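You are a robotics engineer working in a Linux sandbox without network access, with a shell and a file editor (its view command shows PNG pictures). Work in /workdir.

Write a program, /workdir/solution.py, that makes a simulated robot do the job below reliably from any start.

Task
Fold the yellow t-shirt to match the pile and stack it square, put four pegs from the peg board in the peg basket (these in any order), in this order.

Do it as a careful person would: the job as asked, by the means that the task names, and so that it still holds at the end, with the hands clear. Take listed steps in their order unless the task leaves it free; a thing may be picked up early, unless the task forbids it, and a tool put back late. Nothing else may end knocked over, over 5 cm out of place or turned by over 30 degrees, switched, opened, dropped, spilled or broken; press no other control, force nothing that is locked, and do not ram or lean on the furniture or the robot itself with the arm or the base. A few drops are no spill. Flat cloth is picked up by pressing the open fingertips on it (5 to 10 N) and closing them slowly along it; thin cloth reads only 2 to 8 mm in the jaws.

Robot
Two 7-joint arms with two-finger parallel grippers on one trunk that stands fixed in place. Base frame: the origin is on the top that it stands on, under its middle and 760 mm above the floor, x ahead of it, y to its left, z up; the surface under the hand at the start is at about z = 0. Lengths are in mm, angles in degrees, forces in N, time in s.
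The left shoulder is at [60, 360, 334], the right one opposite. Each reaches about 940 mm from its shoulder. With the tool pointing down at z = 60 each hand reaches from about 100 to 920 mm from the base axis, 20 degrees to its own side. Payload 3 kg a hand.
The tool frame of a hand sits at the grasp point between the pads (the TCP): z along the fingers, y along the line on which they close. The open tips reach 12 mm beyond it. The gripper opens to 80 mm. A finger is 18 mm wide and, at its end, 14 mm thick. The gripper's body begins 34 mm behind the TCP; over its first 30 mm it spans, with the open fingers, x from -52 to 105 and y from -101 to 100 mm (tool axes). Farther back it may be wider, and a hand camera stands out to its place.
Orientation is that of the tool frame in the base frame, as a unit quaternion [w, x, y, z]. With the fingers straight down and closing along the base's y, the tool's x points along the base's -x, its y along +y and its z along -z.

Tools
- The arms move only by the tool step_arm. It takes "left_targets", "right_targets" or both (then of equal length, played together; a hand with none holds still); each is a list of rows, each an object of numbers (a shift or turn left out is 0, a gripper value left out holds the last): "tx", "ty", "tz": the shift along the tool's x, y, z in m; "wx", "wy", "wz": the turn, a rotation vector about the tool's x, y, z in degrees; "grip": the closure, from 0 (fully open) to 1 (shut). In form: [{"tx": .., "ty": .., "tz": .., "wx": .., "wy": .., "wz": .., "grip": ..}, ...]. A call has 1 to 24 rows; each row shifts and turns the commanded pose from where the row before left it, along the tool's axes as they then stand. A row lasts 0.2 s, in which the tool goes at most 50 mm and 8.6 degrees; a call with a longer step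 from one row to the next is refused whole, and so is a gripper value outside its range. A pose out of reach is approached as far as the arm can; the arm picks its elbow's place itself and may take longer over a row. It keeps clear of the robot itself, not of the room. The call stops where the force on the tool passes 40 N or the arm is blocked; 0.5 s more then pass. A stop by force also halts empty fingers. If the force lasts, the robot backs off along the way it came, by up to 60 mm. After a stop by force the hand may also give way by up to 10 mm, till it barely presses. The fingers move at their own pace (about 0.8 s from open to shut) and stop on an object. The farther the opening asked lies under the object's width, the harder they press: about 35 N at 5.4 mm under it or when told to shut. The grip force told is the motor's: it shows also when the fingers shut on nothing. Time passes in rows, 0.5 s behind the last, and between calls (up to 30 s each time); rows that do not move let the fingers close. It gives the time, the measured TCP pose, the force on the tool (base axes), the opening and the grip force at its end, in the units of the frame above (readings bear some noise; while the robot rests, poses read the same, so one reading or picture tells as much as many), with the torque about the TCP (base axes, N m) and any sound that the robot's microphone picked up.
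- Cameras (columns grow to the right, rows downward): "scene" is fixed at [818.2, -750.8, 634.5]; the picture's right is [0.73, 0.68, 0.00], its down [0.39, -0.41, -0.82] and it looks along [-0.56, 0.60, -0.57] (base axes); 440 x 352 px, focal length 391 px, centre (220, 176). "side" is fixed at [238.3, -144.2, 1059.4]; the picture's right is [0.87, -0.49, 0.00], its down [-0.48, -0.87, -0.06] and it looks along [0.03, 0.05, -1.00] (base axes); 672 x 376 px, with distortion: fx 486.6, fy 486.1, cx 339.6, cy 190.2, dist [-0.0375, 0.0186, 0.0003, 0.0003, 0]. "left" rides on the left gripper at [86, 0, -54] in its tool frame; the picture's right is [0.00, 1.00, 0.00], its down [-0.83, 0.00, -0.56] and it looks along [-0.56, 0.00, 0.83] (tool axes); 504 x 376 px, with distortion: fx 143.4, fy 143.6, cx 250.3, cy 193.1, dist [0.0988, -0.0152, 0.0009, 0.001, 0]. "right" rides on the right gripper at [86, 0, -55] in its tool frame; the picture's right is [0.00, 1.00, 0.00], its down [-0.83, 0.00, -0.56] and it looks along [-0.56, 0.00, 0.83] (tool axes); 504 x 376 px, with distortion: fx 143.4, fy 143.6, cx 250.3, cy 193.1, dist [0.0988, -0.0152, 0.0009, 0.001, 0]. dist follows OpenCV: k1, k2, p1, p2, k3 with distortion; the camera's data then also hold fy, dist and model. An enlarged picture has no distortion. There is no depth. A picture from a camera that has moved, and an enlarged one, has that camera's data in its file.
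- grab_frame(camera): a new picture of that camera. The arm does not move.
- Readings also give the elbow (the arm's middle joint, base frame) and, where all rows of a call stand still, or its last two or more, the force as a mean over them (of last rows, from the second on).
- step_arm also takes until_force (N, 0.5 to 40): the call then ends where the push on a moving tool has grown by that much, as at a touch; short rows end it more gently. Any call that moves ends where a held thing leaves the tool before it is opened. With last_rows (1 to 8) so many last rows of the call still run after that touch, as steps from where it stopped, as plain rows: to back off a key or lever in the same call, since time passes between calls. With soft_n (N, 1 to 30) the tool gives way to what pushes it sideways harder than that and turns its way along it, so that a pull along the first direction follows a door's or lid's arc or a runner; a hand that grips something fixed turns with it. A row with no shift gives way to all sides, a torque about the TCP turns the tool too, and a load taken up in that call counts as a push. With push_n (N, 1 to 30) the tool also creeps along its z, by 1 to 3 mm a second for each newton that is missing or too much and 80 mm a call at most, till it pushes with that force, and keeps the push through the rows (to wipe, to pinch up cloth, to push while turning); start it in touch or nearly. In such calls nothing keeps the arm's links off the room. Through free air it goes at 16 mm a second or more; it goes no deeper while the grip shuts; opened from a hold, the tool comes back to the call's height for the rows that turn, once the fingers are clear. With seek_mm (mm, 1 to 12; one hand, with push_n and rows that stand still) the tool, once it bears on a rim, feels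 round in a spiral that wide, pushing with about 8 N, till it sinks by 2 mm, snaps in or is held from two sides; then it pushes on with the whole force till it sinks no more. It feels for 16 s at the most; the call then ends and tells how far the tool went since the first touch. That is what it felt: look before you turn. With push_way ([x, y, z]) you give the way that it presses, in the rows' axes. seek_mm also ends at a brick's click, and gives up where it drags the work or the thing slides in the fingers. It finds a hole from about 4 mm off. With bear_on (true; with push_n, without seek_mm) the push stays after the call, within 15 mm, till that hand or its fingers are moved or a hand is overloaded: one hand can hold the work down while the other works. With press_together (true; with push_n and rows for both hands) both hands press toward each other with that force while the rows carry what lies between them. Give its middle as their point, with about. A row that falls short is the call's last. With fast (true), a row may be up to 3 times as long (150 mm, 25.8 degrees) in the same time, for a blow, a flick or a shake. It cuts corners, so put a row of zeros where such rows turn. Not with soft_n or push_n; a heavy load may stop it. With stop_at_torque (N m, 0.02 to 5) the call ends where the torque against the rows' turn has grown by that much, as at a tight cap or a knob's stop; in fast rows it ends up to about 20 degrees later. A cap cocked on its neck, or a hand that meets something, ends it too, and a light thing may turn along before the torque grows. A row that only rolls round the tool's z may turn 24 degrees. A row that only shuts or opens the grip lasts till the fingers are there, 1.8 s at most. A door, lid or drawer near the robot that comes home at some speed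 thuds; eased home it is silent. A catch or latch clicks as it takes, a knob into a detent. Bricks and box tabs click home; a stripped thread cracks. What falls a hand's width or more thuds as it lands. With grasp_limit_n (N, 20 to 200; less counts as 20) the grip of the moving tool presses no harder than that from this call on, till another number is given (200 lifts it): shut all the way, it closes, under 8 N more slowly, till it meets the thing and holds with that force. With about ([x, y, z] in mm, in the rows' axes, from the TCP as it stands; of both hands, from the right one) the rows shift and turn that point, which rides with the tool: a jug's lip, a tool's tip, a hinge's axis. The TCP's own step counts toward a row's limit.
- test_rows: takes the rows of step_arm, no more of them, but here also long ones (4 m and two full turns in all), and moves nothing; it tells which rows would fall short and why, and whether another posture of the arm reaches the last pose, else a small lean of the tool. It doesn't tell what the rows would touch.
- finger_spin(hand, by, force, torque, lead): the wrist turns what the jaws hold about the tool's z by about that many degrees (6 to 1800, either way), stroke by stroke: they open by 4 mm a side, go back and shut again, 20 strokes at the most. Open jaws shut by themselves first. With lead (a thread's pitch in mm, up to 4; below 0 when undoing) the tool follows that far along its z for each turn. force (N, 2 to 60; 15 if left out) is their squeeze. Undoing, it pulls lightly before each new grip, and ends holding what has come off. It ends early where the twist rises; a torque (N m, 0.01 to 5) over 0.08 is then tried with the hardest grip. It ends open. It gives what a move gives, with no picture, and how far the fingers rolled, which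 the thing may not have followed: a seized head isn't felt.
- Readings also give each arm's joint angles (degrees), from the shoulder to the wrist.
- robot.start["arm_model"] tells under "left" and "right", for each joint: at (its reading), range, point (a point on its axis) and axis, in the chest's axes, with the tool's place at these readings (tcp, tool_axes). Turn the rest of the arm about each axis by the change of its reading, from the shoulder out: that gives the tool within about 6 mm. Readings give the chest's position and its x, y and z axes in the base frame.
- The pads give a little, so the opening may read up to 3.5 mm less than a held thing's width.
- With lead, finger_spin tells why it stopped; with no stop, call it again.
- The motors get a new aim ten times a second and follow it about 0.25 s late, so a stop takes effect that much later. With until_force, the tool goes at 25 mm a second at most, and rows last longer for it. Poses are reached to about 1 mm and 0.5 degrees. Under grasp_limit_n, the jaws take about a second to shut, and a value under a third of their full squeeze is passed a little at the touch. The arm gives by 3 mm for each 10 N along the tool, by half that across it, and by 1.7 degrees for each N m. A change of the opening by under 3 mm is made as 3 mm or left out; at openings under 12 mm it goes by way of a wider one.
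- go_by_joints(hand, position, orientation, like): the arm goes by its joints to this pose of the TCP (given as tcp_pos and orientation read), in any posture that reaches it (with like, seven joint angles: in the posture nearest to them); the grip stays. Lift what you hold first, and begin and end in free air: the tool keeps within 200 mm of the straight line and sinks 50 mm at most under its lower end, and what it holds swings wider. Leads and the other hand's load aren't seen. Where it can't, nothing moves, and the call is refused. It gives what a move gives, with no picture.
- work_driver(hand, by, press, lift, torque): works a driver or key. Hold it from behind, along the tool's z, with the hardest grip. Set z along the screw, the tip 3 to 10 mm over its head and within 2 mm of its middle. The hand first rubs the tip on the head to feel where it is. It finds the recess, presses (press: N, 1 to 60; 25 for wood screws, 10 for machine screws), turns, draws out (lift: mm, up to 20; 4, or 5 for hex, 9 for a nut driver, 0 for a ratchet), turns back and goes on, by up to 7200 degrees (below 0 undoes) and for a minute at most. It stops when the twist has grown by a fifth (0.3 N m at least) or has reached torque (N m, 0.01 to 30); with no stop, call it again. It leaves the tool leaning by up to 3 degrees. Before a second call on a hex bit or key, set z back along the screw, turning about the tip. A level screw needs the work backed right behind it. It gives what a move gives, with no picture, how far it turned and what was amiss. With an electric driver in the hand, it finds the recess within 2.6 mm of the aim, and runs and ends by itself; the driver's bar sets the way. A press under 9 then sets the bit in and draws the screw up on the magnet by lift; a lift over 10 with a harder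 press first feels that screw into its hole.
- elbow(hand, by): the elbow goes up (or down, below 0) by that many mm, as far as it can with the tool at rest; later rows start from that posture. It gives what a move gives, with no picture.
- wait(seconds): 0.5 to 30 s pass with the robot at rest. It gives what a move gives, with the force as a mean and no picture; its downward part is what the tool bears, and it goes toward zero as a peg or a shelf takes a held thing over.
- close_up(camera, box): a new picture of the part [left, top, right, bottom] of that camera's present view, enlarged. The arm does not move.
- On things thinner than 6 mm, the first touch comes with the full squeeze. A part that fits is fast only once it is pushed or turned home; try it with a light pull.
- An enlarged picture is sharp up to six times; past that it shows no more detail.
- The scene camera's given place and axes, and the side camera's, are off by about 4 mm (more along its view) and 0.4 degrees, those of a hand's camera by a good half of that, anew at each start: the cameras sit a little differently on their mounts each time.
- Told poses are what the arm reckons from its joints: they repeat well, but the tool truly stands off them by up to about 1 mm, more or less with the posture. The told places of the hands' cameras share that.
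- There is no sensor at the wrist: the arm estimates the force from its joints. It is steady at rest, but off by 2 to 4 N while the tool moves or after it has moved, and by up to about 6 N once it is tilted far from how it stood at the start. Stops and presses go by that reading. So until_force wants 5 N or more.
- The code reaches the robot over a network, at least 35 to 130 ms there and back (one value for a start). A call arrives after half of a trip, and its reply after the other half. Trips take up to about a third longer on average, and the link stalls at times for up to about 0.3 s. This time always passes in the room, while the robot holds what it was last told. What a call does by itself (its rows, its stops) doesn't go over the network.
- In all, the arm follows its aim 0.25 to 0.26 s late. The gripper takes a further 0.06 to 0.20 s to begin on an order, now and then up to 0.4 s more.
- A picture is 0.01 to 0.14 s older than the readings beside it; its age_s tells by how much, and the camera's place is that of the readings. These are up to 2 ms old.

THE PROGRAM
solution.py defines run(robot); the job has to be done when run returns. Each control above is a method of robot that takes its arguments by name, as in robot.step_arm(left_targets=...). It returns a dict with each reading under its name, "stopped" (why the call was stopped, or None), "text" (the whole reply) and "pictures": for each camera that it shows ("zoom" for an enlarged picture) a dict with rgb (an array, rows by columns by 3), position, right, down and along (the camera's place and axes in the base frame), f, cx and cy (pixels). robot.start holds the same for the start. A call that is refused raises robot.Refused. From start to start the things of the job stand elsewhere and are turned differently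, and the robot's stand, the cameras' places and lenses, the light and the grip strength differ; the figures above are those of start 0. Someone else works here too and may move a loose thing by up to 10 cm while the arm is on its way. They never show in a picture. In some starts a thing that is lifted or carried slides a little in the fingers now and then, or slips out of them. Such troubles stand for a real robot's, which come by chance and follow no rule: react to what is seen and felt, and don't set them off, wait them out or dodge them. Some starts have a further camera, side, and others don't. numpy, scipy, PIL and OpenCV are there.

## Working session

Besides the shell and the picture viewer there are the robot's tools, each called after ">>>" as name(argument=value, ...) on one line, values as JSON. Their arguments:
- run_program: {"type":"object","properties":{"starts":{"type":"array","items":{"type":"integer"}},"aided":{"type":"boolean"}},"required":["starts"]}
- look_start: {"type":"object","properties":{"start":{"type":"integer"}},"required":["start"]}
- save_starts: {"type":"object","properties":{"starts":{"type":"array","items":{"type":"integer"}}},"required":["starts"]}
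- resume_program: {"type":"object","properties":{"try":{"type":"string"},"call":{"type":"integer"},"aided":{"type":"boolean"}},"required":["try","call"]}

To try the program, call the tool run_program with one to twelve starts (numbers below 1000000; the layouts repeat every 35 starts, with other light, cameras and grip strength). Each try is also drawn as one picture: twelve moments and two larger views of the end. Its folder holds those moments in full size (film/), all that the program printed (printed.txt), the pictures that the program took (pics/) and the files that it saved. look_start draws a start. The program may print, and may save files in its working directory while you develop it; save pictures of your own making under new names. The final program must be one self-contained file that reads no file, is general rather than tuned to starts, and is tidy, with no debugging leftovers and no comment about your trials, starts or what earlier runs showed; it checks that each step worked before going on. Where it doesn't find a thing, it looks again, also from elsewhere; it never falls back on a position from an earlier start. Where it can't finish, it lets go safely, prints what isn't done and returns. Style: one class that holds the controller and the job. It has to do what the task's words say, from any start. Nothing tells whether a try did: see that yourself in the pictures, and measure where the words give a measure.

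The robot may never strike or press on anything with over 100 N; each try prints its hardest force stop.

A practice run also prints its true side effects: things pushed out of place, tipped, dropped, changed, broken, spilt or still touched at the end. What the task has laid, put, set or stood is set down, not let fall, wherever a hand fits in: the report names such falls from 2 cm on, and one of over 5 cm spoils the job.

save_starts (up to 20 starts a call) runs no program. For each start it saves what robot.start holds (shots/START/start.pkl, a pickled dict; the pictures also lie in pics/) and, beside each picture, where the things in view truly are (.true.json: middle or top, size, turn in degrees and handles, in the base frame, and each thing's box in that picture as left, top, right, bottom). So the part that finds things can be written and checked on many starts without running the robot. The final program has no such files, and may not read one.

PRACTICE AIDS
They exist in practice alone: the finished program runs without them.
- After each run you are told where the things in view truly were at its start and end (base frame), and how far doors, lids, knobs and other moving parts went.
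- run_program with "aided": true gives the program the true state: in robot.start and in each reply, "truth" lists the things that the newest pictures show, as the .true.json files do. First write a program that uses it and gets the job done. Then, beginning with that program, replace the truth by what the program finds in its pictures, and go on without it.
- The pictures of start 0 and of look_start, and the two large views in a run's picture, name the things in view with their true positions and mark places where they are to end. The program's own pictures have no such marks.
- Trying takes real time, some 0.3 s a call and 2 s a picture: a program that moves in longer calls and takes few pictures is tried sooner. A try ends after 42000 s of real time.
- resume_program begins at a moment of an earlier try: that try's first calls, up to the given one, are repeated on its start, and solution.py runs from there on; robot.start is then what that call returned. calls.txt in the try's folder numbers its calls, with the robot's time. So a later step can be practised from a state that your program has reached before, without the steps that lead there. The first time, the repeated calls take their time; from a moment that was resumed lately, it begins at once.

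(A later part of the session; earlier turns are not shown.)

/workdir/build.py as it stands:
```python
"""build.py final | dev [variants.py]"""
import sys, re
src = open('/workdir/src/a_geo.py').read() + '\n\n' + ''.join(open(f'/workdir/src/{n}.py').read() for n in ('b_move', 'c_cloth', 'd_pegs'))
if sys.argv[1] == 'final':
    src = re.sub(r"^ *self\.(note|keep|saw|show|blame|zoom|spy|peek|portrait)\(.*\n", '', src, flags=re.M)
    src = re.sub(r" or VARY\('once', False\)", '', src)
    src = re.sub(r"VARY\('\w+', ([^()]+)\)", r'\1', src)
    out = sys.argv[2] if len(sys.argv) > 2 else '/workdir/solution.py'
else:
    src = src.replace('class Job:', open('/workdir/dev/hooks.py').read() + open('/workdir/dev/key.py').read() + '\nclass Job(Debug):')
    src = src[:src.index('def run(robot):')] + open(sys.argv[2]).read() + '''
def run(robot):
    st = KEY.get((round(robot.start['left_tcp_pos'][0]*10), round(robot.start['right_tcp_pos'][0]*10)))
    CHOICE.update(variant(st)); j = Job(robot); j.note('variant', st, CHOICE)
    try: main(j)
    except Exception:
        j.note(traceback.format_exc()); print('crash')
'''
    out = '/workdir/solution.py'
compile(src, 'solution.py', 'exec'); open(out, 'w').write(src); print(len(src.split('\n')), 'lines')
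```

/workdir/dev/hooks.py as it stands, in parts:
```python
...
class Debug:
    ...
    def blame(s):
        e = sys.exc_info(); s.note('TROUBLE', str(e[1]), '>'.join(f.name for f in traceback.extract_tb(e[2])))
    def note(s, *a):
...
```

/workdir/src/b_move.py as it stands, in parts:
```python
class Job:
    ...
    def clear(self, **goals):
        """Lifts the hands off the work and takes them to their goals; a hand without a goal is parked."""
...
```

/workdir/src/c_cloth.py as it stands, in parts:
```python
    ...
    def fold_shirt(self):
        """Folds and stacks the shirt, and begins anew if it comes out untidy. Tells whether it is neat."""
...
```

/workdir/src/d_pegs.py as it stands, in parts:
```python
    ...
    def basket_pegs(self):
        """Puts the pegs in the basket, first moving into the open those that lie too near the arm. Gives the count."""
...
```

```bash
cd /workdir; cat src/c_cloth.py
```

```text
    # Handling cloth

    def crowding(self, pos, yaw, lean):
        """How deep the gripper's body would dip into a thing as high as the basket, beside the shirt."""
        body = pos + BODY @ attitude(yaw, lean).T
        return np.max((RIM + 6 - body[:, 2]) * (sample(self.room, body[:, :2]) < 15), initial=0)

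    def pinch(self, spots, gap, z=22, twist=75):
        """Pinches up the cloth at {hand: (spot, yaw)}."""
        leans, low = {}, max(z - 20, 16)
        for hand, (spot, yaw) in spots.items():
            tilts = [reachable(hand, at(spot, z), tilt * heading(yaw), heading(yaw)) for tilt in (0, -8, 8, -14, 14)]
            leans[hand] = min(tilts, key=lambda lean: self.crowding(at(spot, low), yaw, lean) + 0.2 * norm(lean))
        if len(spots) == 2 and norm(spots['left'][0] - spots['right'][0]) < 155:
            shared = sum(reachable(hand, at(spot, z + 26), way=heading(yaw)) for hand, (spot, yaw) in spots.items())
            leans = dict.fromkeys(spots, shared)
        tight = any(sample(self.room, spot) < 50 or self.crowding(at(spot, low), yaw, leans[hand]) > 0
                    for hand, (spot, yaw) in spots.items())

        def down_to(height, speed):
            return dict({h: dict(pos=at(spots[h][0], height), lean=leans[h]) for h in spots}, speed=speed)

        def over(aside):
            return {hand: dict(pos=self.above(hand, spot + (0, aside.get(hand, 0))), yaw=yaw, lean=leans[hand], gap=gap)
                    for hand, (spot, yaw) in spots.items()}

        legs = [over({})]
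        if len(spots) == 2:
            left, right = (spots[hand][0][1] for hand in HANDS)
            lacking, share = 260 - (left - right), np.clip(0.5 - (left + right) / 400, 0, 1)
            if lacking > 0:
                legs = [over(dict(left=share * lacking, right=(share - 1) * lacking)), dict(over({}), speed=220)]
        self.travel(*legs, twist=twist)
        if tight:
            self.go(down_to(max(z + 26, 72), 250))
            self.feel(down_to(z, 25))
            if max(self.tcp(hand)[2] for hand in spots) > z + 22:
                raise RuntimeError('something is in the way of a hand')
        else:
            self.go(down_to(z + 26, 250), down_to(z, 80))
        empty = list(spots)
        for wider in 0, 8, 14:
            if wider:
                self.note('MISSED', empty)
                self.set_jaws(empty, gap + wider)
                self.go(self.shifted(empty, (0, 0, 5), 50))
            with contextlib.suppress(RuntimeError):
                self.play({hand: [(*self.pose[hand], g) for g in 4 * [gap + wider] + [0]] for hand in empty}, push_n=7)
                weak = [hand for hand in empty if self.holds(hand) and self.reading[hand + '_grip_force'] < 7.5]
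                if weak:
                    self.note('WEAK', weak)
                    self.go(*({hand: dict(gap=g) for hand in weak} for g in (1.6, 0)))
            empty = [hand for hand in spots if not self.holds(hand)]
            if not empty:
                return
        raise RuntimeError('the cloth is not caught')

    def check_hold(self, hands=HANDS):
        if not all(map(self.holds, hands)):
            raise RuntimeError('the cloth has slipped')

    def line(self, middle, direction, length, z, lean=(0, 0), **more):
        """A leg that puts the hands at the ends of a level line, the left hand at the end that it points to."""
        return dict({hand: dict(pos=at(middle + SIDE[hand] * length / 2 * heading(direction), z), lean=lean,
                                yaw=direction - 90 - SIDE[hand] * (90 - self.toe)) for hand in HANDS}, **more)

    def span(self):
        """Middle, direction and length of the line between the hands."""
        left, right = self.tcp('left')[:2], self.tcp('right')[:2]
        return (left + right) / 2, wrap(angle(left - right), 90), norm(left - right)

    def hoist(self, left, right, gap, goal, turn_to):
        """Pinches the shirt at two spots and lifts it until it hangs free, with the hands' middle over goal."""
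        direction = wrap(angle(left - right), 90)
        self.toe = 52 if norm(left - right) > 250 and max(left[0], right[0]) < 235 else 0
        self.shunned += [left, right]
        self.pinch(dict(left=(left, direction - 180 + self.toe), right=(right, direction - self.toe)), gap)
        middle, direction, length = self.span()
        middle[0] = np.clip(240, middle[0], middle[0] + 60)
        lift = self.line(middle, direction, length, 75, speed=300)
        middle, direction = middle + (0, 0.25 * (self.mid - middle[1])), 0.7 * direction + 27
        self.go(lift, *(self.line(middle + (goal - middle) * t * t, direction + (turn_to - direction) * t, length,
                                  110 + 375 * t, speed=400) for t in np.linspace(0, 1, 4)))
        self.check_hold()
        self.shunned = []

    def stretch(self, most):
        """Draws the hands apart until the cloth between them is taut; gives a length that just keeps it so."""
        middle, direction, length = self.span()
        if length > most - 8:
            return min(length, most + 8)
        taut = self.go(self.line(middle, direction, most, self.tcp('left')[2], speed=25), until_force=5)
        self.check_hold()
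        return self.span()[2] - (30 if taut else 0)

    def put_down(self, gap):
        self.ends = [self.tcp(hand)[:2] for hand in HANDS]
        self.set_jaws(HANDS, gap)

    def trail(self, hand):
        """Lays what one hand holds along the middle of the lane."""
        up = dict(pos=self.above(hand, self.tcp(hand), max(self.tcp(hand)[2], 470)))
        self.go({hand: up, 'speed': 300}, {OTHER[hand]: self.parked(OTHER[hand])},
                {hand: dict(pos=at((260, self.mid), 440), yaw=-SIDE[hand] * 90), 'speed': 300},
                {hand: dict(pos=at((self.edge - 90, self.mid), 60)), 'speed': 250})
        self.set_jaws([hand], 36)

    def recover(self):
        """After a failed step, puts down whatever cloth the hands still hold."""
        self.ends, self.hem_lays, self.turned = None, 0, False
        held = [hand for hand in HANDS if self.holds(hand) and self.tcp(hand)[2] > 110]
        with contextlib.suppress(RuntimeError):
            if len(held) == 1:
                self.trail(*held)
            elif held:
                middle, length = np.array([380, self.mid]), min(self.span()[2], 300)
                self.go(self.line(middle - (80, 0), 90, length, max(self.tcp('left')[2], 300), speed=300),
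                        self.line(middle + (80, 0), 90, length, 70, speed=250))
        self.set_jaws(HANDS, 36)

    # Opening the shirt out

    def usable(self, spots):
        """Which spots the hands can get at and have not just failed at."""
        spots = np.asarray(spots)
        fine = (sample(self.room, spots) > 42) & (spots[..., 0] > 140) & (spots[..., 0] < self.edge - 8)
        return np.all([fine, *(norm(spots - spot, axis=-1) > 35 for spot in self.shunned)], 0)

    def handhold(self, cloth, tip, depth):
        """A usable spot that far inside a tip of the cloth, or a little farther, or None."""
        spots = np.array([inward(cloth, tip, depth + more) for more in range(0, 50, 7)])
        fine = self.usable(spots) & (sample(cloth, spots) > 0.5)
        return spots[fine.argmax()] if fine.any() else None

    def extremities(self, cloth):
        """Two spots to spread the shirt by: what hung lowest and what was taken last, else the two farthest out."""
        tips = [(self.handhold(cloth, tip, 16), 150 * bluntness) for tip, bluntness in corners(cloth)]
        tips = [tip for tip in tips if tip[0] is not None]
        if self.ends and len(tips) > 1:
            across = heading(angle(self.ends[0] - self.ends[1]) + 90)
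            lowest = max(tips, key=lambda tip: abs((tip[0] - self.ends[0]) @ across) - tip[1])[0]
            for end in self.ends[self.newer], self.ends[1 - self.newer]:
                taken = min(tips, key=lambda tip: norm(tip[0] - end) + tip[1])[0]
                if 160 < norm(taken - lowest) < 480:
                    return lowest, taken
        ring = np.array([inward(cloth, point, 17) for point in outline(cloth)[::3]])
        ring = ring[self.usable(ring)]
        if len(ring):
            reach = norm(ring - GRID[cloth].mean(0), axis=1)
            first = ring[reach.argmax()]
            partners = abs(norm(ring - first, axis=1) - 300) < 138
            if partners.any():
                return first, ring[(reach * partners).argmax()]
        return None

    def spread(self, first, second):
        """Holds the shirt up taut by two spots and lays it down away from the robot."""
        lengthwise = abs(first[1] - second[1]) < 0.3 * norm(first - second)
        swap = (first[0] > second[0]) == (first[1] + second[1] > 0) if lengthwise else first[1] < second[1]
        self.hoist(*((second, first) if swap else (first, second)), 36, (240, self.mid / 2), 90)
        length = min(self.stretch(480), 462)
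        near, high = np.interp(length, (300, 490), (150, 200)), np.interp(length, (300, 490), (430, 340))
        far, low = self.edge - 45, np.interp(length, (300, 360), (35, 70))
        self.go(self.line((near, self.mid / 2), 90, length, high + 40, speed=250),
                self.line((near + 15, self.mid / 2), 90, length, high, speed=250),
                self.line((far - 50, self.mid), 90, length, low + 60, speed=280),
                self.line((far, self.mid), 90, min(length, max(np.ptp(self.lane) - 80, 300)), low, speed=200))
        self.put_down(36)
        self.newer, self.hem_lays, self.turned = int(swap), 0, False

    def toss(self, cloth):
        """Takes the shirt by one spot and trails it along the lane, so that it falls in a new way."""
        depth = np.minimum(CELL * ndi.distance_transform_edt(cloth), 25) + np.minimum(self.room, 120) / 4
        spot = GRID[cloth][(depth[cloth] + 50 * self.usable(GRID[cloth])).argmax()]
        hand = 'left' if spot[1] > -120 else 'right'
        self.shunned.append(spot)
        self.clear()
        self.pinch({hand: (spot, -SIDE[hand] * 90)}, 40, z=26)
        self.trail(hand)
        self.ends, self.hem_lays, self.turned, self.shunned = None, 0, False, []

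    def turn(self, left, right):
        """Lays the hem down along the lane, so that the hands can take it the other way round."""
        direction = 0 if self.mid < 0 else 180
        middle, onward = np.array([390, self.mid]), heading(direction + 90)
        self.hoist(left, right, 30, middle - 60 * onward, direction)
        length = self.span()[2]
        self.go(*(self.line(middle + way * onward, direction, length, z, speed=speed)
                  for way, z, speed in ((-110, 330, 300), (40, 105, 250), (100, 28, 200))))
        self.put_down(30)
        self.turned = True

    def lay_by_hem(self, left, right):
        """Draws the shirt in over the table's edge by its hem, to lie where its sleeves have most room."""
        def fit(place):
            shape = (near, place[0]) + np.r_[SHIRT, SHIRT * (1, -1)] @ axes(place[1])
            return np.minimum(sample(self.room, shape), 50).sum() - 0.3 * abs(place[0]) - abs(place[1])

        near = max(self.edge - 412, 192)
        y, way = max(itertools.product(range(-45, 46, 5), range(-10, 11, 2)), key=fit)
        self.note('lay at', near, y, way)

        def line(ahead, z, speed):
            return self.line((near, y) + ahead * heading(way), way + 90, length, z, speed=speed)

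        self.hoist(left, right, 30, (near, y) + 360 * heading(way), way + 90)
        length = self.stretch(292)
        hang = 420 + VARY('drag', 50)
        self.go(line(hang + 15, 470, 250), line(hang, 390, 200), line(55, 80, 250), line(0, 26, 150))
        self.put_down(30)
        self.hem_lays, self.turned = self.hem_lays + 1, False

    def flat(self, cloth, shape):
        """Whether the outline is that of a smooth shirt; a little more is allowed after each laying."""
        slack = np.clip(self.hem_lays - 1, 0, 2)
        return (285 - 6 * slack < shape['width'] < 335 and 395 - 6 * slack < shape['length'] < 445
                and shape['misfit'] < 4.8 + slack and abs(shape['skew']) < 22 + 7 * slack
                and area(cloth) > 118000 - 3000 * slack)

    def find_hem(self, cloth):
        """The corners that most likely end the hem, the way into the shirt, and the shirt's pattern if it is flat."""
        found = []
        for unlike, p, q, way in straight_ends(cloth):
            middle = (p + q) / 2
            if unlike > 0.42:
                continue
            shape = pattern(cloth, middle, way) if ((GRID[cloth] - middle) @ heading(way)).max() > 335 else None
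            parallel = self.ends and abs(wrap(angle(p - q) - angle(self.ends[0] - self.ends[1]), 0, 180)) < 25
            from_hands = abs((middle - np.mean(self.ends, 0)) @ heading(way)) if parallel else np.nan
            self.note('pair', p, q, 'unlike %.2f' % unlike, from_hands, shape)
            if self.turned:
                if from_hands < 60:
                    found.append((unlike, p, q, way, None))
            elif shape and self.flat(cloth, shape):
                found.append((unlike - 1, p, q, way, shape))
            elif self.hem_lays < 4:
                if shape and shape['length'] > 345 and shape['width'] < 335 and shape['misfit'] < 7:
                    found.append((unlike + shape['misfit'] / 25 - 0.35, p, q, way, None))
                elif from_hands > 130 and not (shape and shape['width'] > 345):
                    found.append((unlike, p, q, way, None))
        if self.turned and not found:
            ring = outline(cloth)
            p, q = (ring[norm(ring - end, axis=1).argmin()] for end in self.ends)
            found.append((0, p, q, angle(p - q) + 90, None))
        return min(found, key=lambda hem: hem[0])[1:] if found else None

    def face_up(self, cloth, way):
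        """Whether the front is up at the hem: the print shows, and not upside down on a part folded back."""
        if np.ptp(GRID[cloth] @ heading(way)) > 370:
            return area(self.red) > 800
        back = area(self.leaf) > 12 and (GRID[self.leaf].mean(0) - GRID[self.red].mean(0)) @ heading(way) < 0
        return area(self.red) > 1400 and not back

    def shake(self, cloth, hem):
        """Takes one step toward a flat shirt, by its hem where that is known and can be got at."""
        left, right = (self.handhold(cloth, corner, 14) for corner in hem[:2]) if hem else (None, None)
        if left is not None and right is not None:
            if self.turned:
                swap = norm(left - self.ends[0]) < norm(right - self.ends[0])
            else:
                swap = (heading(angle(left - right) - 90) @ heading(hem[2]) < 0) != self.face_up(cloth, hem[2])
            left, right = (right, left) if swap else (left, right)
            self.keep('hem', marks=[left, right], ends=self.ends)
            if self.turned or abs(wrap(angle(left - right) - 90)) < 108:
                return self.lay_by_hem(left, right)
            return self.turn(right, left)
        spots = self.extremities(cloth)
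        self.keep('spread', marks=spots or (), ends=self.ends)
        return self.spread(*spots) if spots and len(self.shunned) < 6 else self.toss(cloth)

    def ready(self, shape):
        """Whether a flat shirt lies as it was laid by its hem: face down, collar away, and with no pleat."""
        trunk = shape['hem'] + (patch((0, 0), 100, CELL) * (1.45, 1) + (235, 0)) @ axes(shape['way'])
        smooth = self.hem_lays > 2 or np.percentile(sample(self.shading, trunk), 99) < 0.08 + 0.03 * self.hem_lays
        return self.hem_lays and area(self.red) < 500 and abs(wrap(shape['way'])) < 22 and smooth

    def open_out(self):
        """Works the shirt until it lies flat, face down, collar away from the robot; gives outline and pattern."""
        for _ in range(VARY('looks', 18)):
            cloth = self.look()
            hem = self.find_hem(cloth)
            self.note('look', 'red', area(self.red), 'leaf', area(self.leaf), 'hem', hem)
            if hem and hem[3] and self.ready(hem[3]):
                return cloth, hem[3]
            try:
                self.shake(cloth, hem)
            except RuntimeError:
                self.blame()
                self.recover()
        raise RuntimeError('the shirt does not come open')

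    # Folding and stacking

    def turn_over(self, goals, leans, draws):
        """Carries what the hands hold through an arc to {hand: goal}, lets go, and draws each on and up off it."""
        starts = {hand: self.tcp(hand)[:2] for hand in goals}
        runs = {hand: goals[hand][:2] - start for hand, start in starts.items()}

        def place(hand, t):
            height = 18 + (goals[hand][2] - 18) * t / np.pi + 0.41 * norm(runs[hand]) * np.sin(t)
            return at(starts[hand] + runs[hand] * (1 - np.cos(t)) / 2, height)

        arc = [dict({hand: dict(pos=place(hand, t), lean=lean) for hand in goals}, speed=160)
               for t, lean in zip(np.radians([30, 60, 90, 125, 155, 180]), leans)]
        self.go(*arc[:3])
        self.check_hold(goals)
        self.go(*arc[3:])
        self.set_jaws(goals, 16)
        self.go(dict({hand: dict(pos=goals[hand] + at(draws[hand][0] * unit(run), draws[hand][1]), lean=leans[-1])
                      for hand, run in runs.items()}, speed=100))

    def fold_side(self, hand, cloth, hem, way):
        """Folds in the side toward that hand, which takes the sleeve while the other takes the hem's corner."""
        along, out = heading(way), SIDE[hand] * heading(way + 90)
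        for attempt in range(4):
            ring = outline(cloth)
            u, v = (ring - hem) @ out, (ring - hem) @ along
            beyond = u > FOLD + 26
            if not beyond.any():
                return cloth
            beyond &= sample(self.room, ring) > 12 + 14 * attempt
            spots, low, high = {}, beyond & (v < 200), beyond & (v >= 200)
            if high.any():
                spots[hand] = inward(cloth, ring[high][(u + 0.3 * v)[high].argmax()], 16), way - SIDE[hand] * 90
            if low.any():
                corner = ring[low][(u - 0.5 * v)[low].argmax()] + 16 * along - 7 * out
                corner += np.clip(2 * (202 + 8 * attempt - norm(corner - SHOULDER[hand])), 0, 40) * along
                if all(norm(corner - spot) > 250 for spot, _ in spots.values()):
                    yaws = way + SIDE[hand] * np.array([180, 168, 156, 144])
                    roomy = (yaw for yaw in yaws if off_stand(hand, at(corner, 0), yaw, (0, 0)) > 112)
                    spots[OTHER[hand]] = corner, next(roomy, yaws[-1])
            if not spots:
                break
            self.keep('flip', marks=[spot for spot, _ in spots.values()])
            goals = {}
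            for taker, (spot, _) in spots.items():
                flap = (spot - hem) @ out - FOLD
                if taker == hand:
                    run, height = max(2 * flap - min(VARY('slack', 56), VARY('share', 0.6) * flap), 24), 40
                else:
                    taper = np.interp((spot - hem) @ along, (60, 160), (50, 0))
                    run, height = np.clip(VARY('run', 118), 2 * flap - 8, 2 * flap + taper), 30
                goals[taker] = at(spot - run * out, height)
            try:
                if len(spots) == 1:
                    self.clear()
                self.pinch(spots, 30)
                self.turn_over(goals, np.outer([5, 10, 16, 20, 20, 20], out), {hand: (18, 16), OTHER[hand]: (32, 5)})
            except RuntimeError:
                self.blame()
                self.set_jaws(HANDS, 30)
            cloth = self.look(12)
        if ((outline(cloth) - hem) @ out).max() > FOLD + 30:
            raise RuntimeError('a side does not stay folded in')
        return cloth

    def take_near_end(self, cloth, way, length, side, inset, gap, z):
        """Pinches folded cloth of about that length by the corners of its near end. Gives far end, axis, sides' lengths."""
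        middle, way, size = rectangle(cloth, way, 12)
        v, u = axes(way) @ (GRID[cloth] - middle).T
        sticking_out = max(abs(u).max() - size[1] / 2, abs(v).max() - size[0] / 2 - 8)
        self.note('shape', middle, way, size, 'out', sticking_out)
        self.keep('strip' if length > 300 else 'packet')
        if abs(size - (length, PILE_SIZE[1])).max() > VARY('size', 26) or sticking_out > VARY('out', 20):
            raise RuntimeError('the folded shirt is out of shape')
        low, high = np.percentile(u[v < 50 - size[0] / 2], [3, 97])
        sides = (low + high) / 2 + min(side, (high - low) / 2 - 11) * np.array([1, -1])
        ends = [v[abs(u - side) < 5].min(initial=20 - size[0] / 2) for side in sides]
        spots = {hand: (middle + (end + inset, side) @ axes(way), way - SIDE[hand] * 90)
                 for hand, end, side in zip(HANDS, ends, sides)}
        far = v[abs(u) < 70].max() - 3
        self.note('spots', spots, 'sides', sides, 'ends', ends, 'far', far, 'length', far - np.mean(ends))
        self.pinch(spots, gap, z, twist=45)
        return middle + far * heading(way), way, far - np.array(ends)

    def fold_hem_up(self, cloth, way):
        """Folds the hem up onto the back, leaving the shirt a little longer than those on the pile."""
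        top, way, _ = self.take_near_end(cloth, way, 416, 66, VARY('hd', 18), VARY('hg', 42), 26)
        ahead, aside = axes(way) @ (top - self.span()[0])
        run = (2 * (ahead - PACKET - VARY('half', 18)), aside) @ axes(way)
        goals = {hand: at(self.tcp(hand)[:2] + run, VARY('hz', 50)) for hand in HANDS}
        self.turn_over(goals, np.outer([18, 30, 30, 26, 18, 12], -heading(way)), dict.fromkeys(HANDS, (18, 16)))

    def lift_packet(self, cloth, way):
        """Takes the folded shirt by its fold and lifts it until it hangs free. Gives how far below each hand."""
        _, way, lengths = self.take_near_end(cloth, way, PACKET, VARY('pu', 72), VARY('pd', 16), VARY('pg', 44), 36)
        (middle, direction, width), self.toe = self.span(), 0
        self.go(self.line(middle + 15 * heading(way), direction, width, 110, speed=150),
                self.line(middle + 80 * heading(way), direction, width, PILE_TOP + lengths.mean() + 35, speed=200))
        self.check_hold()
        self.zoom('hang', [*self.span()[0], 170], 190)
        return lengths + 21

    def collar_aside(self, pile, way):
        """How far the collar end of the half-laid shirt lies to the left of the pile's axis; 0 if that is unclear."""
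        lengths, widths, sides = np.arange(-190, 0, CELL), np.arange(0, 170, CELL), []
        for hand in HANDS:
            corner = pile + (-100, SIDE[hand] * 75) @ axes(way)
            image, seen = flatten(self.photo(hand, np.add(box(corner, 140, 140), (0, 0, PILE_TOP))), PILE_TOP + 8)
            yellow = grow(tones(image, seen)[2], 2, -6, 4)
            self.keep('half' + hand[0], image=image, mask=yellow)
            shape = window(yellow, pile, way, lengths, SIDE[hand] * widths)
            tip = min((shape.sum(1) > 4).argmax(), 60)
            sides.append(np.median(widths[::-1][shape[tip + 14:tip + 27, ::-1].argmax(1)]))
        self.note('collar end', sides)
        return (sides[0] - sides[1]) / 2 if 130 < sum(sides) < 225 else 0

    def lay_on_pile(self, pile, way, hangs):
        """Sets the hanging shirt's collar on the pile's near edge, true to it, and lays the rest out away from it."""
        along, width, near, low = heading(way), self.span()[2], VARY('tip', 12) - hangs.mean() / 2, VARY('low', 42)

        def line(laid, lean=0.0, ahead=0.0, **more):
            heights = low + (hangs + 12 - low) * (1 - laid)
            return dict({hand: dict(pos=at(pile + (near + ahead + run, SIDE[hand] * width / 2) @ axes(way), PILE_TOP + z),
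                                    yaw=way - SIDE[hand] * 90, lean=-lean * along)
                         for hand, run, z in zip(HANDS, hangs - heights, heights)}, **more)

        def cramped(lean):
            return any(strain(hand, pose['pos'], pose['lean']) or off_stand('left', **pose) < 100
                       for hand, pose in line(0, lean).items())

        lean = next((lean for lean in range(0, 45, 5) if not cramped(lean)), 45)
        low += 1.2 * max(max(norm(reachable(hand, pose['pos'])) for hand, pose in line(1).items()) - 20, 0)
        self.note('lean', lean, 'low', low, 'hangs', hangs, 'near', near)
        self.go(line(0, lean / 2, 100, speed=220))
        for first in True, False:
            self.go(line(0, lean, speed=120), line(0, lean, rows=2), line(0.58, lean / 3, speed=130))
            self.check_hold()
            aside = self.collar_aside(pile, way) if first else 0
            if abs(aside) < 10:
                break
            self.go(line(0, lean, speed=150))
            hangs = hangs + np.clip(0.42 * aside, -14, 14) * np.array([-1, 1])
        self.go(line(0.94, speed=130), line(1, speed=80))
        self.set_jaws(HANDS, VARY('loose', 22))
        self.go(self.shifted(HANDS, at(VARY('draw', 6) * along, 45), 120), line(0.1, ahead=130, speed=300))

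    def stack_faults(self, pile, way):
        """By how many mm the stacked shirt misses being neat: 0 where it is. Each side is seen from right above."""
        views = []
        for side in 1, -1:
            pic = self.overhead(pile + side * 100 * heading(way + 90) + (20, -59), 480, 250, 250)
            image, seen = flatten(pic, PILE_TOP + 16)
            views.append(tones(image, seen)[1:])
            self.keep('stack' if side > 0 else 'stackr', pic, image, views[-1][1])
        blue, yellow, red = np.where((GRID - pile) @ heading(way + 90) > 0, *views)
        cloth = find_cloth(yellow, red)
        self.portrait(pile, way)
        if cloth is None or area(cloth & red) < 800:
            return np.inf
        if area(grow(blue, -4) & ~grow(cloth, 26) & (norm(GRID - pile, axis=2) < 170)) > 600:
            return np.inf
        cloth = grow(cloth, -2)
        middle, direction, size = rectangle(cloth, way, 15)
        shape = middle + np.array(box((0, 0), *size / 2))[:, :2] @ axes(direction)
        edges = abs(abs((shape - pile) @ axes(way).T) - PILE_SIZE / 2).max()
        sticking_out = (abs((outline(cloth) - middle) @ axes(direction).T) - size / 2).max(0)
        off_middle = abs((GRID[cloth & red].mean(0) - middle) @ heading(direction + 90))
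        self.note('stack', (middle - pile) @ axes(way).T, direction - way, size, 'edges', edges, 'out', sticking_out, 'red', area(cloth & red), off_middle)
        return max(edges - 22, *(abs(size - PILE_SIZE) - 22), *(sticking_out - (17, 13)), off_middle - 20, 0)

    def take_back(self, pile, way):
        """Takes the stacked shirt off the pile by its top layer and lays it in the lane again."""
        spot = pile + 50 * heading(way)
        self.clear(left=dict(pos=at(spot, 200), yaw=way - 90, gap=36))
        self.pinch(dict(left=(spot, way - 90)), 36, PILE_TOP + 40)
        self.trail('left')

    def fold_shirt(self):
        """Folds and stacks the shirt, and begins anew if it comes out untidy. Tells whether it is neat."""
        self.survey()
        for left_over in range(VARY('attempts', 4))[::-1]:
            try:
                cloth, shape = self.open_out()
                for hand in 'left', 'right', 'left':
                    cloth = self.fold_side(hand, cloth, shape['hem'], shape['way'])
                self.fold_hem_up(cloth, shape['way'])
                pile = self.find_pile()
                self.lay_on_pile(*pile, self.lift_packet(self.look(22), shape['way']))
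                faults = self.stack_faults(*pile)
                if not faults or not left_over or VARY('once', False):
                    return not faults
                self.take_back(*pile)
            except RuntimeError:
                self.blame()
            self.recover()
        return False
```

```bash
cd /workdir; cat src/d_pegs.py
```

```text
    # The pegs

    def view_pegs(self, over):
        """A picture taken by the right hand with its camera over a place."""
        self.clear(right=dict(pos=at(over + (-40, 70), 330), yaw=90, lean=(0, -20), gap=34))
        return self.photo('right', box(over - (130, 0), 270, 250))

    def free_table(self, grid):
        """The cells of a plan where a peg could lie outside the basket."""
        outside = (abs((grid - self.basket[0]) @ axes(self.basket[1]).T) > BASKET_HALF + 13).any(2)
        return outside & (grid[..., 0] < self.edge - 20)

    def locate_basket(self, near):
        """Finds the basket from right above it; gives that picture."""
        for shift in (0, 0), (0, 0), (0, 0), (-60, 100), (0, -100), (-120, 0):
            pic = self.view_pegs(near + shift)
            found = find_basket(pic, near + shift, 150, np.arange(0, 180, 4), self.edge)
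            self.note('basket', found, self.thing('peg basket'))
            if found and norm(found[0] - near - shift) < 35:
                self.basket = found
                return pic
            near = found[0] if found else near
        raise RuntimeError('the basket is not found')

    def loose_pegs(self, pic, thorough):
        """The pegs outside the basket, looked for in that picture and, if thorough, from other places."""
        for over in None, (400, -330), (430, -130), (430, -500):
            middle = self.basket[0] - (130, 0) if over is None else np.array(over) - (100, 0)
            pic = pic if over is None else self.view_pegs(np.array(over))
            grid = patch(middle, 250, CELL)
            pegs = find_pegs(pic, grid, self.free_table(grid), np.arange(0, 180, 5))
            self.note('pegs', pegs)
            self.keep('pegs', pic)
            pegs = [peg for peg in pegs if len(self.failures(peg[1])) < 6]
            if pegs or not thorough:
                return pegs
        return []

    def failures(self, middle):
        """The hands that have failed at a peg there."""
        return [hand for hand, spot in self.missed if norm(spot - middle) < 20]

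    def easiest(self, pegs):
        """The peg to take next, and the others."""
        def trouble(i):
            score, middle, direction = pegs[i]
            crowded = finger_room(middle, direction, 34, pegs[:i] + pegs[i + 1:]) < 2
            return 2 * (score < 0.5) + len(self.failures(middle)) + crowded, -norm(middle - SHOULDER['right'])

        first = min(range(len(pegs)), key=trouble)
        return pegs[first][1:], pegs[:first] + pegs[first + 1:]

    def plan_grasp(self, middle, direction, others, hands):
        """The best way to take a peg: hand, spot, yaw, lean, opening, and whether it suits the basket as so held."""
        plans = []
        for hand, flip, skew, offset in itertools.product(hands, (0, 180), (0, -25, 25, -45, 45), (0, -14, 14, -26, 26)):
            yaw = wrap(direction + flip + skew, -SIDE[hand] * 90)
            pos = at(middle + offset * heading(direction), 25)
            gap = 34 + 0.6 * abs(skew)
            risk = 50 * self.failures(middle).count(hand) + 70 * (finger_room(pos[:2], yaw, gap, others) < 2)
            for pitch, roll in itertools.product(range(-35, 36, 5), (0, -9, 9)):
                lean = (pitch, roll) @ axes(yaw)
                body = pos + BODY @ attitude(yaw, lean).T
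                over_basket = (abs((body[:, :2] - self.basket[0]) @ axes(self.basket[1]).T) < BASKET_HALF + 12).all(1)
                faults = (strain(hand, pos, lean), (32 + 22 * over_basket - body[:, 2]).max(),
                          95 - off_stand('right', pos, yaw, lean),
                          abs(wrap(yaw - angle(middle - SHOULDER[hand]))) - 150, abs(yaw + SIDE[hand] * 90) - 150)
                direct = hand == 'right' and pitch == 0 and abs(offset) < 20 and not skew
                cost = (10 * np.maximum(faults, 0).sum() + 30 * (not direct) + risk + abs(roll)
                        + (abs(pitch) + abs(offset) + 2 * abs(skew)) / 3 + abs(yaw + SIDE[hand] * 90) / 30)
                plans.append((cost, hand, pos[:2], yaw, lean, gap, direct))
        self.note('plan', *min(plans, key=lambda plan: plan[0]))
        return min(plans, key=lambda plan: plan[0])[1:]

    def take_peg(self, middle, direction, others):
        """Looks at a peg from close by, grips it and lifts it; gives the plan for that, and where its middle was."""
        hand, spot, yaw, lean, gap, _ = self.plan_grasp(middle, direction, others, HANDS)
        trial = hand, middle
        try:
            aside = dict(right=dict(pos=np.array([560, -470, 480]), yaw=80)) if hand == 'left' else {}
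            if aside:
                self.clear(**aside)
            self.clear(**aside, **{hand: dict(pos=self.above(hand, spot, 135), yaw=yaw, lean=lean, gap=gap)})
            pic, grid = self.photo(hand, box(middle, 110, 110)), patch(middle, 110, 1.0)
            pegs = find_pegs(pic, grid, self.free_table(grid), direction + np.arange(-21, 22, 3))
            self.note('close', pegs, self.nearest_peg(middle))
            self.keep('close', pic)
            pegs = [peg[1:] for peg in pegs if (abs((peg[1] - middle) @ axes(direction).T) < (45, 20)).all()]
            if not pegs:
                trial = None, middle
                raise RuntimeError('the peg is not where it was seen')
            hand, spot, yaw, lean, gap, _ = plan = self.plan_grasp(*pegs[0], others, [hand])
            self.travel({hand: dict(pos=self.above(hand, spot, 135), yaw=yaw, lean=lean, gap=gap)})
            self.go(*({hand: dict(pos=at(spot, z), lean=lean), 'speed': speed} for z, speed in ((70, 200), (44, 70))))
            self.feel({hand: dict(pos=at(spot, 14), lean=lean), 'speed': 12})
            if self.tcp(hand)[2] > 42:
                raise RuntimeError('a finger has landed on something')
            self.set_jaws([hand], 0)
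            if not 9 < self.opening(hand) < 21:
                raise RuntimeError('the peg is not in the jaws')
        except RuntimeError:
            self.missed.append(trial)
            raise
        self.go(self.shifted([hand], (0, 0, 50), 150))
        return plan, pegs[0][0]

    def set_down(self, hand, spot, yaw, lean, start):
        """Lowers the held peg until it touches, shifts it along its length if it lands high, and lets go of it."""
        for shift in 0, 14, -14, 0:
            place = spot + shift * heading(yaw)
            self.go({hand: dict(pos=at(place, 90), yaw=yaw, lean=lean), 'speed': 250},
                    {hand: dict(pos=at(place, start), lean=lean), 'speed': 100})
            if self.opening(hand) < 5:
                raise RuntimeError('the peg has slipped')
            self.feel({hand: dict(pos=at(place, 12), lean=lean), 'speed': 16})
            self.note('set down', self.tcp(hand))
            if self.tcp(hand)[2] < 47:
                break
        self.set_jaws([hand], 26)
        self.go(self.shifted([hand], (0, 0, 60), 150))

    def put_in_basket(self, count, offset):
        """Lays a peg, held with its middle that far ahead, in the basket: two side by side, then two across them."""
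        def slot():
            way = self.basket[1] + 90 * (count % 4 > 1)
            spot = self.basket[0] + (20 if count % 2 else -20) * heading(way + 90)
            return spot - offset * heading(wrap(way, 60, 180)), wrap(way, 60, 180)

        self.go(dict(right=dict(pos=self.above('right', self.tcp('right'), 95)), speed=250),
                dict(right=dict(pos=at(self.basket[0], 120), yaw=slot()[1]), speed=300))
        pic = self.photo('right', box(self.basket[0], 200, 200))
        found = find_basket(pic, self.basket[0], 20, self.basket[1] + np.arange(-8, 9, 2), self.edge)
        self.note('recheck', found, self.thing('peg basket'))
        self.keep('recheck', pic)
        if found and norm(found[0] - self.basket[0]) < 14:
            self.basket = found
        else:
            self.go(dict(right=dict(pos=at(self.basket[0] + (-40, 70), 330), yaw=90, lean=(0, -20)), speed=300))
            found = find_basket(self.photo('right', box(self.basket[0], 250, 250)), self.basket[0], 130,
                                np.arange(0, 180, 4), self.edge)
            if not found:
                raise RuntimeError('the basket is not where it was seen')
            self.basket = found
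        self.set_down('right', *slot(), (0, 0), 72)

    def open_spot(self):
        """A bare place on the table that both hands reach with ease."""
        cost = norm(GRID - (400, -40), axis=2) + 20 * np.maximum(75 - self.room, 0)
        cost[(X < 340) | (X > self.edge - 70) | (abs(Y) > 150)] = np.inf
        return GRID.reshape(-1, 2)[cost.argmin()]

    def drop_peg(self):
        """After a failed step, sets down a peg that is still held."""
        for hand in HANDS:
            for place in self.open_spot(), self.tcp(hand)[:2]:
                if self.holds(hand) and self.tcp(hand)[2] > 60:
                    with contextlib.suppress(RuntimeError):
                        self.go(self.shifted([hand], (0, 0, max(95 - self.tcp(hand)[2], 1)), 150))
                        self.set_down(hand, place, self.yaw[hand], self.lean[hand], 72)
            if self.shut[hand]:
                self.set_jaws([hand], 26)

    def basket_pegs(self):
        """Puts the pegs in the basket, first moving into the open those that lie too near the arm. Gives the count."""
        image, seen = flatten(self.overhead((360, -100), 560, 300, 480), 5)
        warm, blue, *_ = tones(image, seen)
        self.map_things(grow(warm | blue, 2, -4, 2))
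        right_side = GRID[self.things & (Y < -190) & (X > 400)]
        near = right_side.mean(0) if len(right_side) else np.array([450.0, -330.0])
        count, moved = 0, []
        for _ in range(24):
            try:
                pegs, moved = moved or self.loose_pegs(self.locate_basket(near), count < 4), []
                near = self.basket[0]
                if not pegs or count >= 4 and pegs[0][0] < 0.5:
                    break
                peg, others = self.easiest(pegs)
                (hand, spot, yaw, lean, _, direct), middle = self.take_peg(*peg, others)
                if direct:
                    self.put_in_basket(count, (middle - spot) @ heading(yaw))
                    count += 1
                else:
                    place = self.open_spot()
                    self.set_down(hand, place, yaw, lean, 40)
                    self.missed = [miss for miss in self.missed if norm(miss[1] - place) > 50]
                    moved = [(1, place + middle - spot, peg[1])]
            except RuntimeError:
                self.blame()
                self.drop_peg()
        return count

    def run(self):
        """Does the two steps in their order and leaves the hands clear; prints what is not done."""
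        try:
            if not self.fold_shirt():
                print('Not done: the shirt does not lie neatly on the pile.')
        except RuntimeError as trouble:
            print(f'Not done: the shirt is not stacked ({trouble}).')
        try:
            count = self.basket_pegs() if self.edge else 0
            if count < 4:
                print(f'Not done: only {count} of the four pegs were set down in the basket.')
        except RuntimeError as trouble:
            print(f'Not done: the pegs are not all in the basket ({trouble}).')
        try:
            self.clear()
        except RuntimeError as trouble:
            print(f'Not done: the hands are not parked ({trouble}).')


def run(robot):
    Job(robot).run()
```

```bash
cd /workdir; cat dev/hooks.py; cat dev/key.py | head -c 600; echo; cat tmp/dry10.py; ls runs | tail -30
```

```text
import time, pickle, traceback, sys
CHOICE = {}
def VARY(name, default): return CHOICE.get(name, default)
class Debug:
    t0 = time.time(); k = 0; truth = None; shown = (None, None, None); pic = None
    def saw(s, reply): s.truth = reply.get('truth'); s.pic = reply['pictures']['zoom']
    def show(s, *a): s.shown = a
    def blame(s):
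        e = sys.exc_info(); s.note('TROUBLE', str(e[1]), '>'.join(f.name for f in traceback.extract_tb(e[2])))
    def note(s, *a):
        r = s.reading
        f = lambda v: ' '.join('%.0f' % x for x in v)
        def nice(x):
            if isinstance(x, dict): return {k: nice(v) for k, v in x.items()}
            if isinstance(x, (list, tuple)): return [nice(v) for v in x]
            if isinstance(x, (np.ndarray, float, np.generic)): return np.round(x, 2 if np.max(np.abs(x*1.0)) < 2 else 1).tolist() if not isinstance(x, np.bool_) else bool(x)
            return x
        with open('log.txt', 'a') as o:
            if a[0] == 'step':
                goals = a[-1]; fr = sys._getframe(1)
                while fr.f_code.co_name in ('play', 'go', 'travel', 'repose', 'set_jaws'): fr = fr.f_back
                print('[%4.0f|%5.1f]' % (time.time()-s.t0, r['time_s']), fr.f_code.co_name, *[x for x in a[1:-1] if x != {'fast': True} and x != {}], *['%s %s (%s) F %s w%.1f g%.0f j%d/%d' % (h[0].upper(), f(r[h+'_tcp_pos']), f(np.array(goals[h])-r[h+'_tcp_pos']), f(r[h+'_ft_force']), r[h+'_gripper_width'], r[h+'_grip_force'], *r[h+'_joint angles'][1:3]) for h in goals], file=o)
                std = tuple(k+':' for k in r)
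                extra = [l for l in r['text'].split('\n') if l.strip() and not l.startswith(std) and not l.startswith(('chest', 'truth', 'stops so far'))]
                if extra or r['stopped']: print('      ', r['stopped'], str(extra)[:400], file=o)
                with open('joints.txt', 'a') as j: print(r['time_s'], r['left_joint angles'], r['right_joint angles'], file=j)
            else: print('   ', *[nice(x) for x in a], file=o)
    def thing(s, name):
        for t in s.truth or []:
            if t['name'].startswith(name) and 'centre' in t: return {k: v for k, v in t.items() if k not in ('name', 'box')}
    def nearest_peg(s, p):
        T = [t for t in s.truth or [] if t['name'] == 'peg' and 'centre' in t]
        if T: t = min(T, key=lambda t: norm(p-t['centre'][:2])); return t['centre'], t['yaw']
    def keep(s, name, pic=None, image=None, mask=None, marks=(), **more):
        if pic is None and image is None: pic, image, mask = s.shown
        pic = pic or s.pic
        s.k += 1; name = '%02d_%s' % (s.k, name)
        pickle.dump(dict(pic=pic, truth=s.truth, mask=None if mask is None else np.packbits(mask), marks=marks, time=s.reading['time_s'], edge=s.edge, things=None if s.things is None else np.packbits(s.things), state=(s.newer, s.hem_lays, s.turned, s.shunned, s.mid), basket=s.basket, pose=dict(s.pose), **more), open(name+'.pkl', 'wb'))
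        t = s.thing('yellow'); s.note('keep', name, *([t['own_corners'], t['neck'], t['lies_open'], t['top_z']] if t and 'peg' not in name and 'close' not in name and 'rech' not in name else []))
        if image is None:
            cv2.imwrite(name+'.jpg', pic['rgb'][:, :, ::-1]); return
        im = np.ascontiguousarray(np.clip(image, 0, 255).astype(np.uint8)[:, :, ::-1])
        px = lambda p: tuple(int(round(v)) for v in (np.array(p[:2])-ORIGIN)/CELL)
        if mask is not None: cv2.drawContours(im, cv2.findContours(mask.astype(np.uint8), 0, 1)[0], -1, (255, 0, 255), 1)
        if t:
            for p, c in zip(t['own_corners']+[t['neck']], [(0,0,255),(0,0,255),(0,255,0),(0,255,0),(255,255,255)]): cv2.circle(im, px(p), 3, c, -1)
        for i, p in enumerate(marks): cv2.drawMarker(im, px(p), (255, 0, 0), i % 2, 12, 2)
        ys = GRID[mask][:, 1] if mask is not None and mask.any() else np.zeros(1)
        top = int(np.clip((1200-600-ys.mean())/2-160, 0, 280))
        cv2.imwrite(name+'.jpg', im[::-1][top:top+320, 50:360])
    def zoom(s, name, c, r=260):
        if DRY: return
        pic = s.robot.start['pictures']['scene']; P = np.array(c, float)+r*np.array([[x, y, z*.8] for x in (-1, 1) for y in (-.7, .7) for z in (-1, 1)]); uv = project(pic, P)
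        h, w = pic['rgb'].shape[:2]; lo = np.clip(np.nanmin(uv, 0), 1, [w-50, h-50]); hi = np.clip(np.nanmax(uv, 0), lo+40, [w-1, h-1])
        try: s.saw(s.robot.close_up(camera='scene', box=[int(v) for v in (*lo, *hi)])); s.keep(name, s.pic)
        except s.robot.Refused as e: s.note(str(e))
    def spy(s, name, pile):
        if DRY: return
        if name == 'over': s.keep(name+'L', s.photo('left', [at(pile+[x, y], z) for x in (-200, 200) for y in (-150, 150) for z in (0, 300)]))
        s.zoom(name, [*pile, 250 if name == 'over' else 90], 270 if name == 'over' else 150)
    def peek(s, name, hands, wanted):
        if DRY or not wanted: return
        r = s.robot.grab_frame(camera='left'); s.truth = r.get('truth'); s.keep(name+'L', r['pictures']['left'])
        if name == 'mid': s.zoom(name, [*s.span()[0], 90], 220)
    def portrait(s, pile, way):
        s.note('TRUE', s.thing('yellow'), s.thing('folded blue'))
        if DRY: return
        try:
            s.clear(left=dict(pos=at(pile+[120, -190], 170), yaw=-125, lean=(0, 0), gap=70)); s.keep('oblique', s.photo('left', [at(pile+[x, y], z) for x in (-130, 130) for y in (-130, 130) for z in (0, 90)]))
            s.clear(left=dict(pos=np.array([420, 480, 520]), yaw=-90)); s.zoom('final', [*pile, 60], 140)
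        except RuntimeError: s.blame()
DRY = False
KEY = {(6655,3892):0,(5560,3978):1,(4828,4303):2,(5958,4755):3,(5554,4000):4,(5540,4480):5,(5354,4770):6,(5565,4172):7,(5980,4019):8,(5576,3986):9,(5560,3510):10,(6035,3387):11,(5674,3504):12,(5565,4361):13,(5573,3300):14,(5537,3963):15,(5491,4652):16,(5581,3605):17,(5299,4624):18,(5424,4027):19,(5893,4581):20,(5744,4000):21,(5497,4189):22,(4841,4038):23,(5576,4481):24,(5571,4023):25,(6212,4252):26,(5587,4617):27,(6020,4673):28,(4849,4803):29,(4844,3739):30,(4854,3889):31,(5780,4719):32,(5569,3618):33,(4847,3440):34,(6262,4219):35,(4846,4283):36,(5915,5090):37,(6641,4588):38,(6535,4043):39}

import sys,os,pickle,glob,json,numpy as np,cv2
sys.path[:0]=['/workdir','/workdir/dev']; os.chdir('/workdir/tmp/dry')
from fake import Fake; import solution as S; from solution import *
S.DRY=True
def poly(P):
    m=np.zeros(GRID.shape[:2],np.uint8); cv2.fillPoly(m,[np.round((np.array(P)-ORIGIN)/CELL).astype(np.int32)],1); return m>0
half=[(0,155),(260,155),(237,181),(310,236),(390,130),(420,55)]
for run,pile in (('008_start9',((320,387),-17)),('008_start1',((347,385),-9)),('008_start26',((395,399),-24)),('008_start4',((369,343),31)),('009_start19',((378,377),17))):
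    st=int(run[9:]); d=pickle.load(open(f'/workdir/runs/{run}/01_survey.pkl','rb'))
    r=Fake(st,lambda s,c:(d['pic'],d['truth'])); j=Job(r); j.keep=lambda *a,**k:None; j.survey(); print('==',st,j.edge,j.lane)
    m=j.look(); r.taut=440; j.shake(m,None); j.look(); r.taut=1e9; print('spread',r.r['time_s'])
    j.turn(np.array([340,j.mid+140]),np.array([350,j.mid-140])); j.look(); print('turn',r.r['time_s'],j.ends)
    j.lay_by_hem(j.ends[1],j.ends[0]); j.look(); print('lay',r.r['time_s'],j.ends)
    j.lay_by_hem(*j.ends); j.look(); print('lay2',r.r['time_s'],j.ends)
    e=j.ends
    way=angle(e[0]-e[1])-90; o=np.mean(e,0)-12*heading(way); m=poly([o+(v,u)@axes(way) for v,u in half]+[o+(v,-u)@axes(way) for v,u in half[::-1]])
    U=(GRID-o)@heading(way+90); V=(GRID-o)@heading(way); ms=[m&(U<93),m&(abs(U)<93),m&(abs(U)<93)&(V>180)]
    def look(z=0): j.overhead((360,j.mid),560,300,300); return ms.pop(0)
    j.look=look
    for h in HANDS: m=j.fold_side(h,m,o,way)
    print('flips',r.r['time_s']); j.fold_hem_up(m,way); j.overhead(pile[0],480,230,230); j.lay_on_pile(np.array(pile[0],float),pile[1],j.lift_packet(j.look(),way)); j.portrait=lambda *a:None; j.stack_faults(np.array(pile[0],float),pile[1]); print("stack",r.r['time_s']); j.take_back(np.array(pile[0],float),pile[1]); print('back',r.r['time_s'])
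015_start28
015_start3
015_start30
015_start32
015_start34
015_start9
016_start1
016_start15
016_start18
016_start24
016_start25
016_start26
016_start28
016_start3
016_start30
016_start32
016_start34
016_start9
017_start1
017_start12
017_start18
017_start19
017_start21
017_start26
017_start28
017_start3
017_start34
017_start5
017_start7
017_start9
```

```bash
cd /workdir; cat > dev/v18.py <<'E'
def variant(st):
    A,B,C=dict(),dict(slack=76,share=0.8),dict(slack=96,share=1.0)
    k={1:B,5:B,7:A,9:B,21:C,0:A,2:B,4:C,6:B,8:A,10:C,11:B}.get(st,{})
    return dict(**k,attempts=2,looks=12,size=36,out=30)
def main(j):
    try:
        j.note('RESULT', j.fold_shirt())
    except RuntimeError: j.blame()
    if time.time()-j.t0<6000: print('pegs',j.basket_pegs())
    j.clear()
E
python3 build.py dev dev/v18.py; cp -r src src_018; time python3 tmp/dry10.py 2>&1 | tail -70
```

```text
1337 lines
== 9 572.0 (np.float64(-168.0), np.float64(244.0))
spread 26.650000000000002
turn 43.3 [array([249.91083558, -61.99985086]), array([530.08919387, -61.99996568])]
lay 63.199999999999996 [array([192.00007221, 191.00028006]), array([ 191.99982486, -100.9998461 ])]
lay2 83.89999999999999 [array([192.00013893, 191.00007402]), array([ 192.00010102, -101.00059015])]
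JOINTS fold_side>look>overhead>clear>repose>go_by_joints left [340.  28. 560.] [ 52. -12.   2.  97.  -9. 107. -38.] 0
flips 122.99999999999993
CLOSE lay_on_pile 20 arms L2 R3 [array([364., 449., 298.]), array([322., 311., 297.])]
stack 166.39999999999995
back 182.6999999999999
== 1 624.0 (np.float64(-300.0), np.float64(184.0))
spread 24.6
turn 41.25 [array([530.08934107,  41.99986992]), array([249.9107695 ,  41.99986366])]
lay 61.35 [array([237.35251176, 143.78179255]), array([ 186.64729959, -143.78157181])]
lay2 82.05 [array([237.35247493, 143.78159065]), array([ 186.64738309, -143.78162073])]
JOINTS fold_side>look>overhead>clear>repose>go_by_joints left [340. -68. 560.] [ 59.   4.   1.  78.  -8. 111. -32.] 0
flips 118.69999999999996
stack 163.09999999999994
back 179.7999999999999
== 26 624.0 (np.float64(-190.0), np.float64(250.0))
spread 26.650000000000006
turn 43.300000000000004 [array([249.91080405, -68.99985682]), array([530.08924868, -69.00000936])]
lay 63.2 [array([232.31949567, 189.57931904]), array([191.68076544, -99.57915499])]
lay2 81.45 [array([232.31954661, 189.5793027 ]), array([191.68056885, -99.57905134])]
JOINTS fold_side>look>overhead>clear>repose>go_by_joints left [340.  21. 560.] [ 53. -11.   2.  96.  -9. 107. -37.] 0
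flips 120.34999999999997
CLOSE lay_on_pile 16 arms L2 R3 [array([306., 517., 323.]), array([247., 386., 323.])]
CLOSE lay_on_pile 19 arms L2 R3 [array([503., 430., 108.]), array([444., 298., 108.])]
CLOSE lay_on_pile>set_jaws 20 arms L2 R3 [array([515., 424.,  94.]), array([457., 293.,  94.])]
CLOSE lay_on_pile 15 arms L2 R3 [array([446., 455., 300.]), array([387., 324., 300.])]
stack 163.95
back 180.44999999999996
== 4 570.0 (np.float64(-240.0), np.float64(252.0))
spread 25.400000000000002
turn 42.25 [array([249.91083992, -92.99993529]), array([530.08919567, -92.99989449])]
lay 62.349999999999994 [array([192.00024717, 145.99999485]), array([ 192.00027769, -145.99984638])]
lay2 83.04999999999998 [array([191.99990647, 146.00046457]), array([ 191.99982922, -146.00041094])]
JOINTS fold_side>look>overhead>clear>repose>go_by_joints right [ 400. -400.  340.] [ -7. -38.  -0. 153.  -0.  65. -87.] 0
JOINTS fold_side>look>overhead>clear>repose>go_by_joints left [340.  -3. 560.] [ 55.  -7.   2.  92.  -8. 108. -35.] 0
flips 122.14999999999992
stack 164.74999999999991
back 181.04999999999987
== 19 624.0 (np.float64(-280.0), np.float64(146.0))
spread 25.000000000000004
turn 41.65 [array([530.08929269,  35.00001688]), array([249.91092556,  34.99993164])]
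lay 61.55 [array([237.35258215, 143.78183845]), array([ 186.64753123, -143.78178888])]
lay2 79.8 [array([237.35244683, 143.78167468]), array([ 186.64760168, -143.78149415])]
JOINTS fold_side>look>overhead>clear>repose>go_by_joints left [340. -75. 560.] [ 60.   5.   1.  77.  -8. 111. -31.] 0
flips 118.89999999999995
stack 163.09999999999994
back 179.9999999999999
real	0m12.867s
user	0m12.466s
sys	0m0.564s
```

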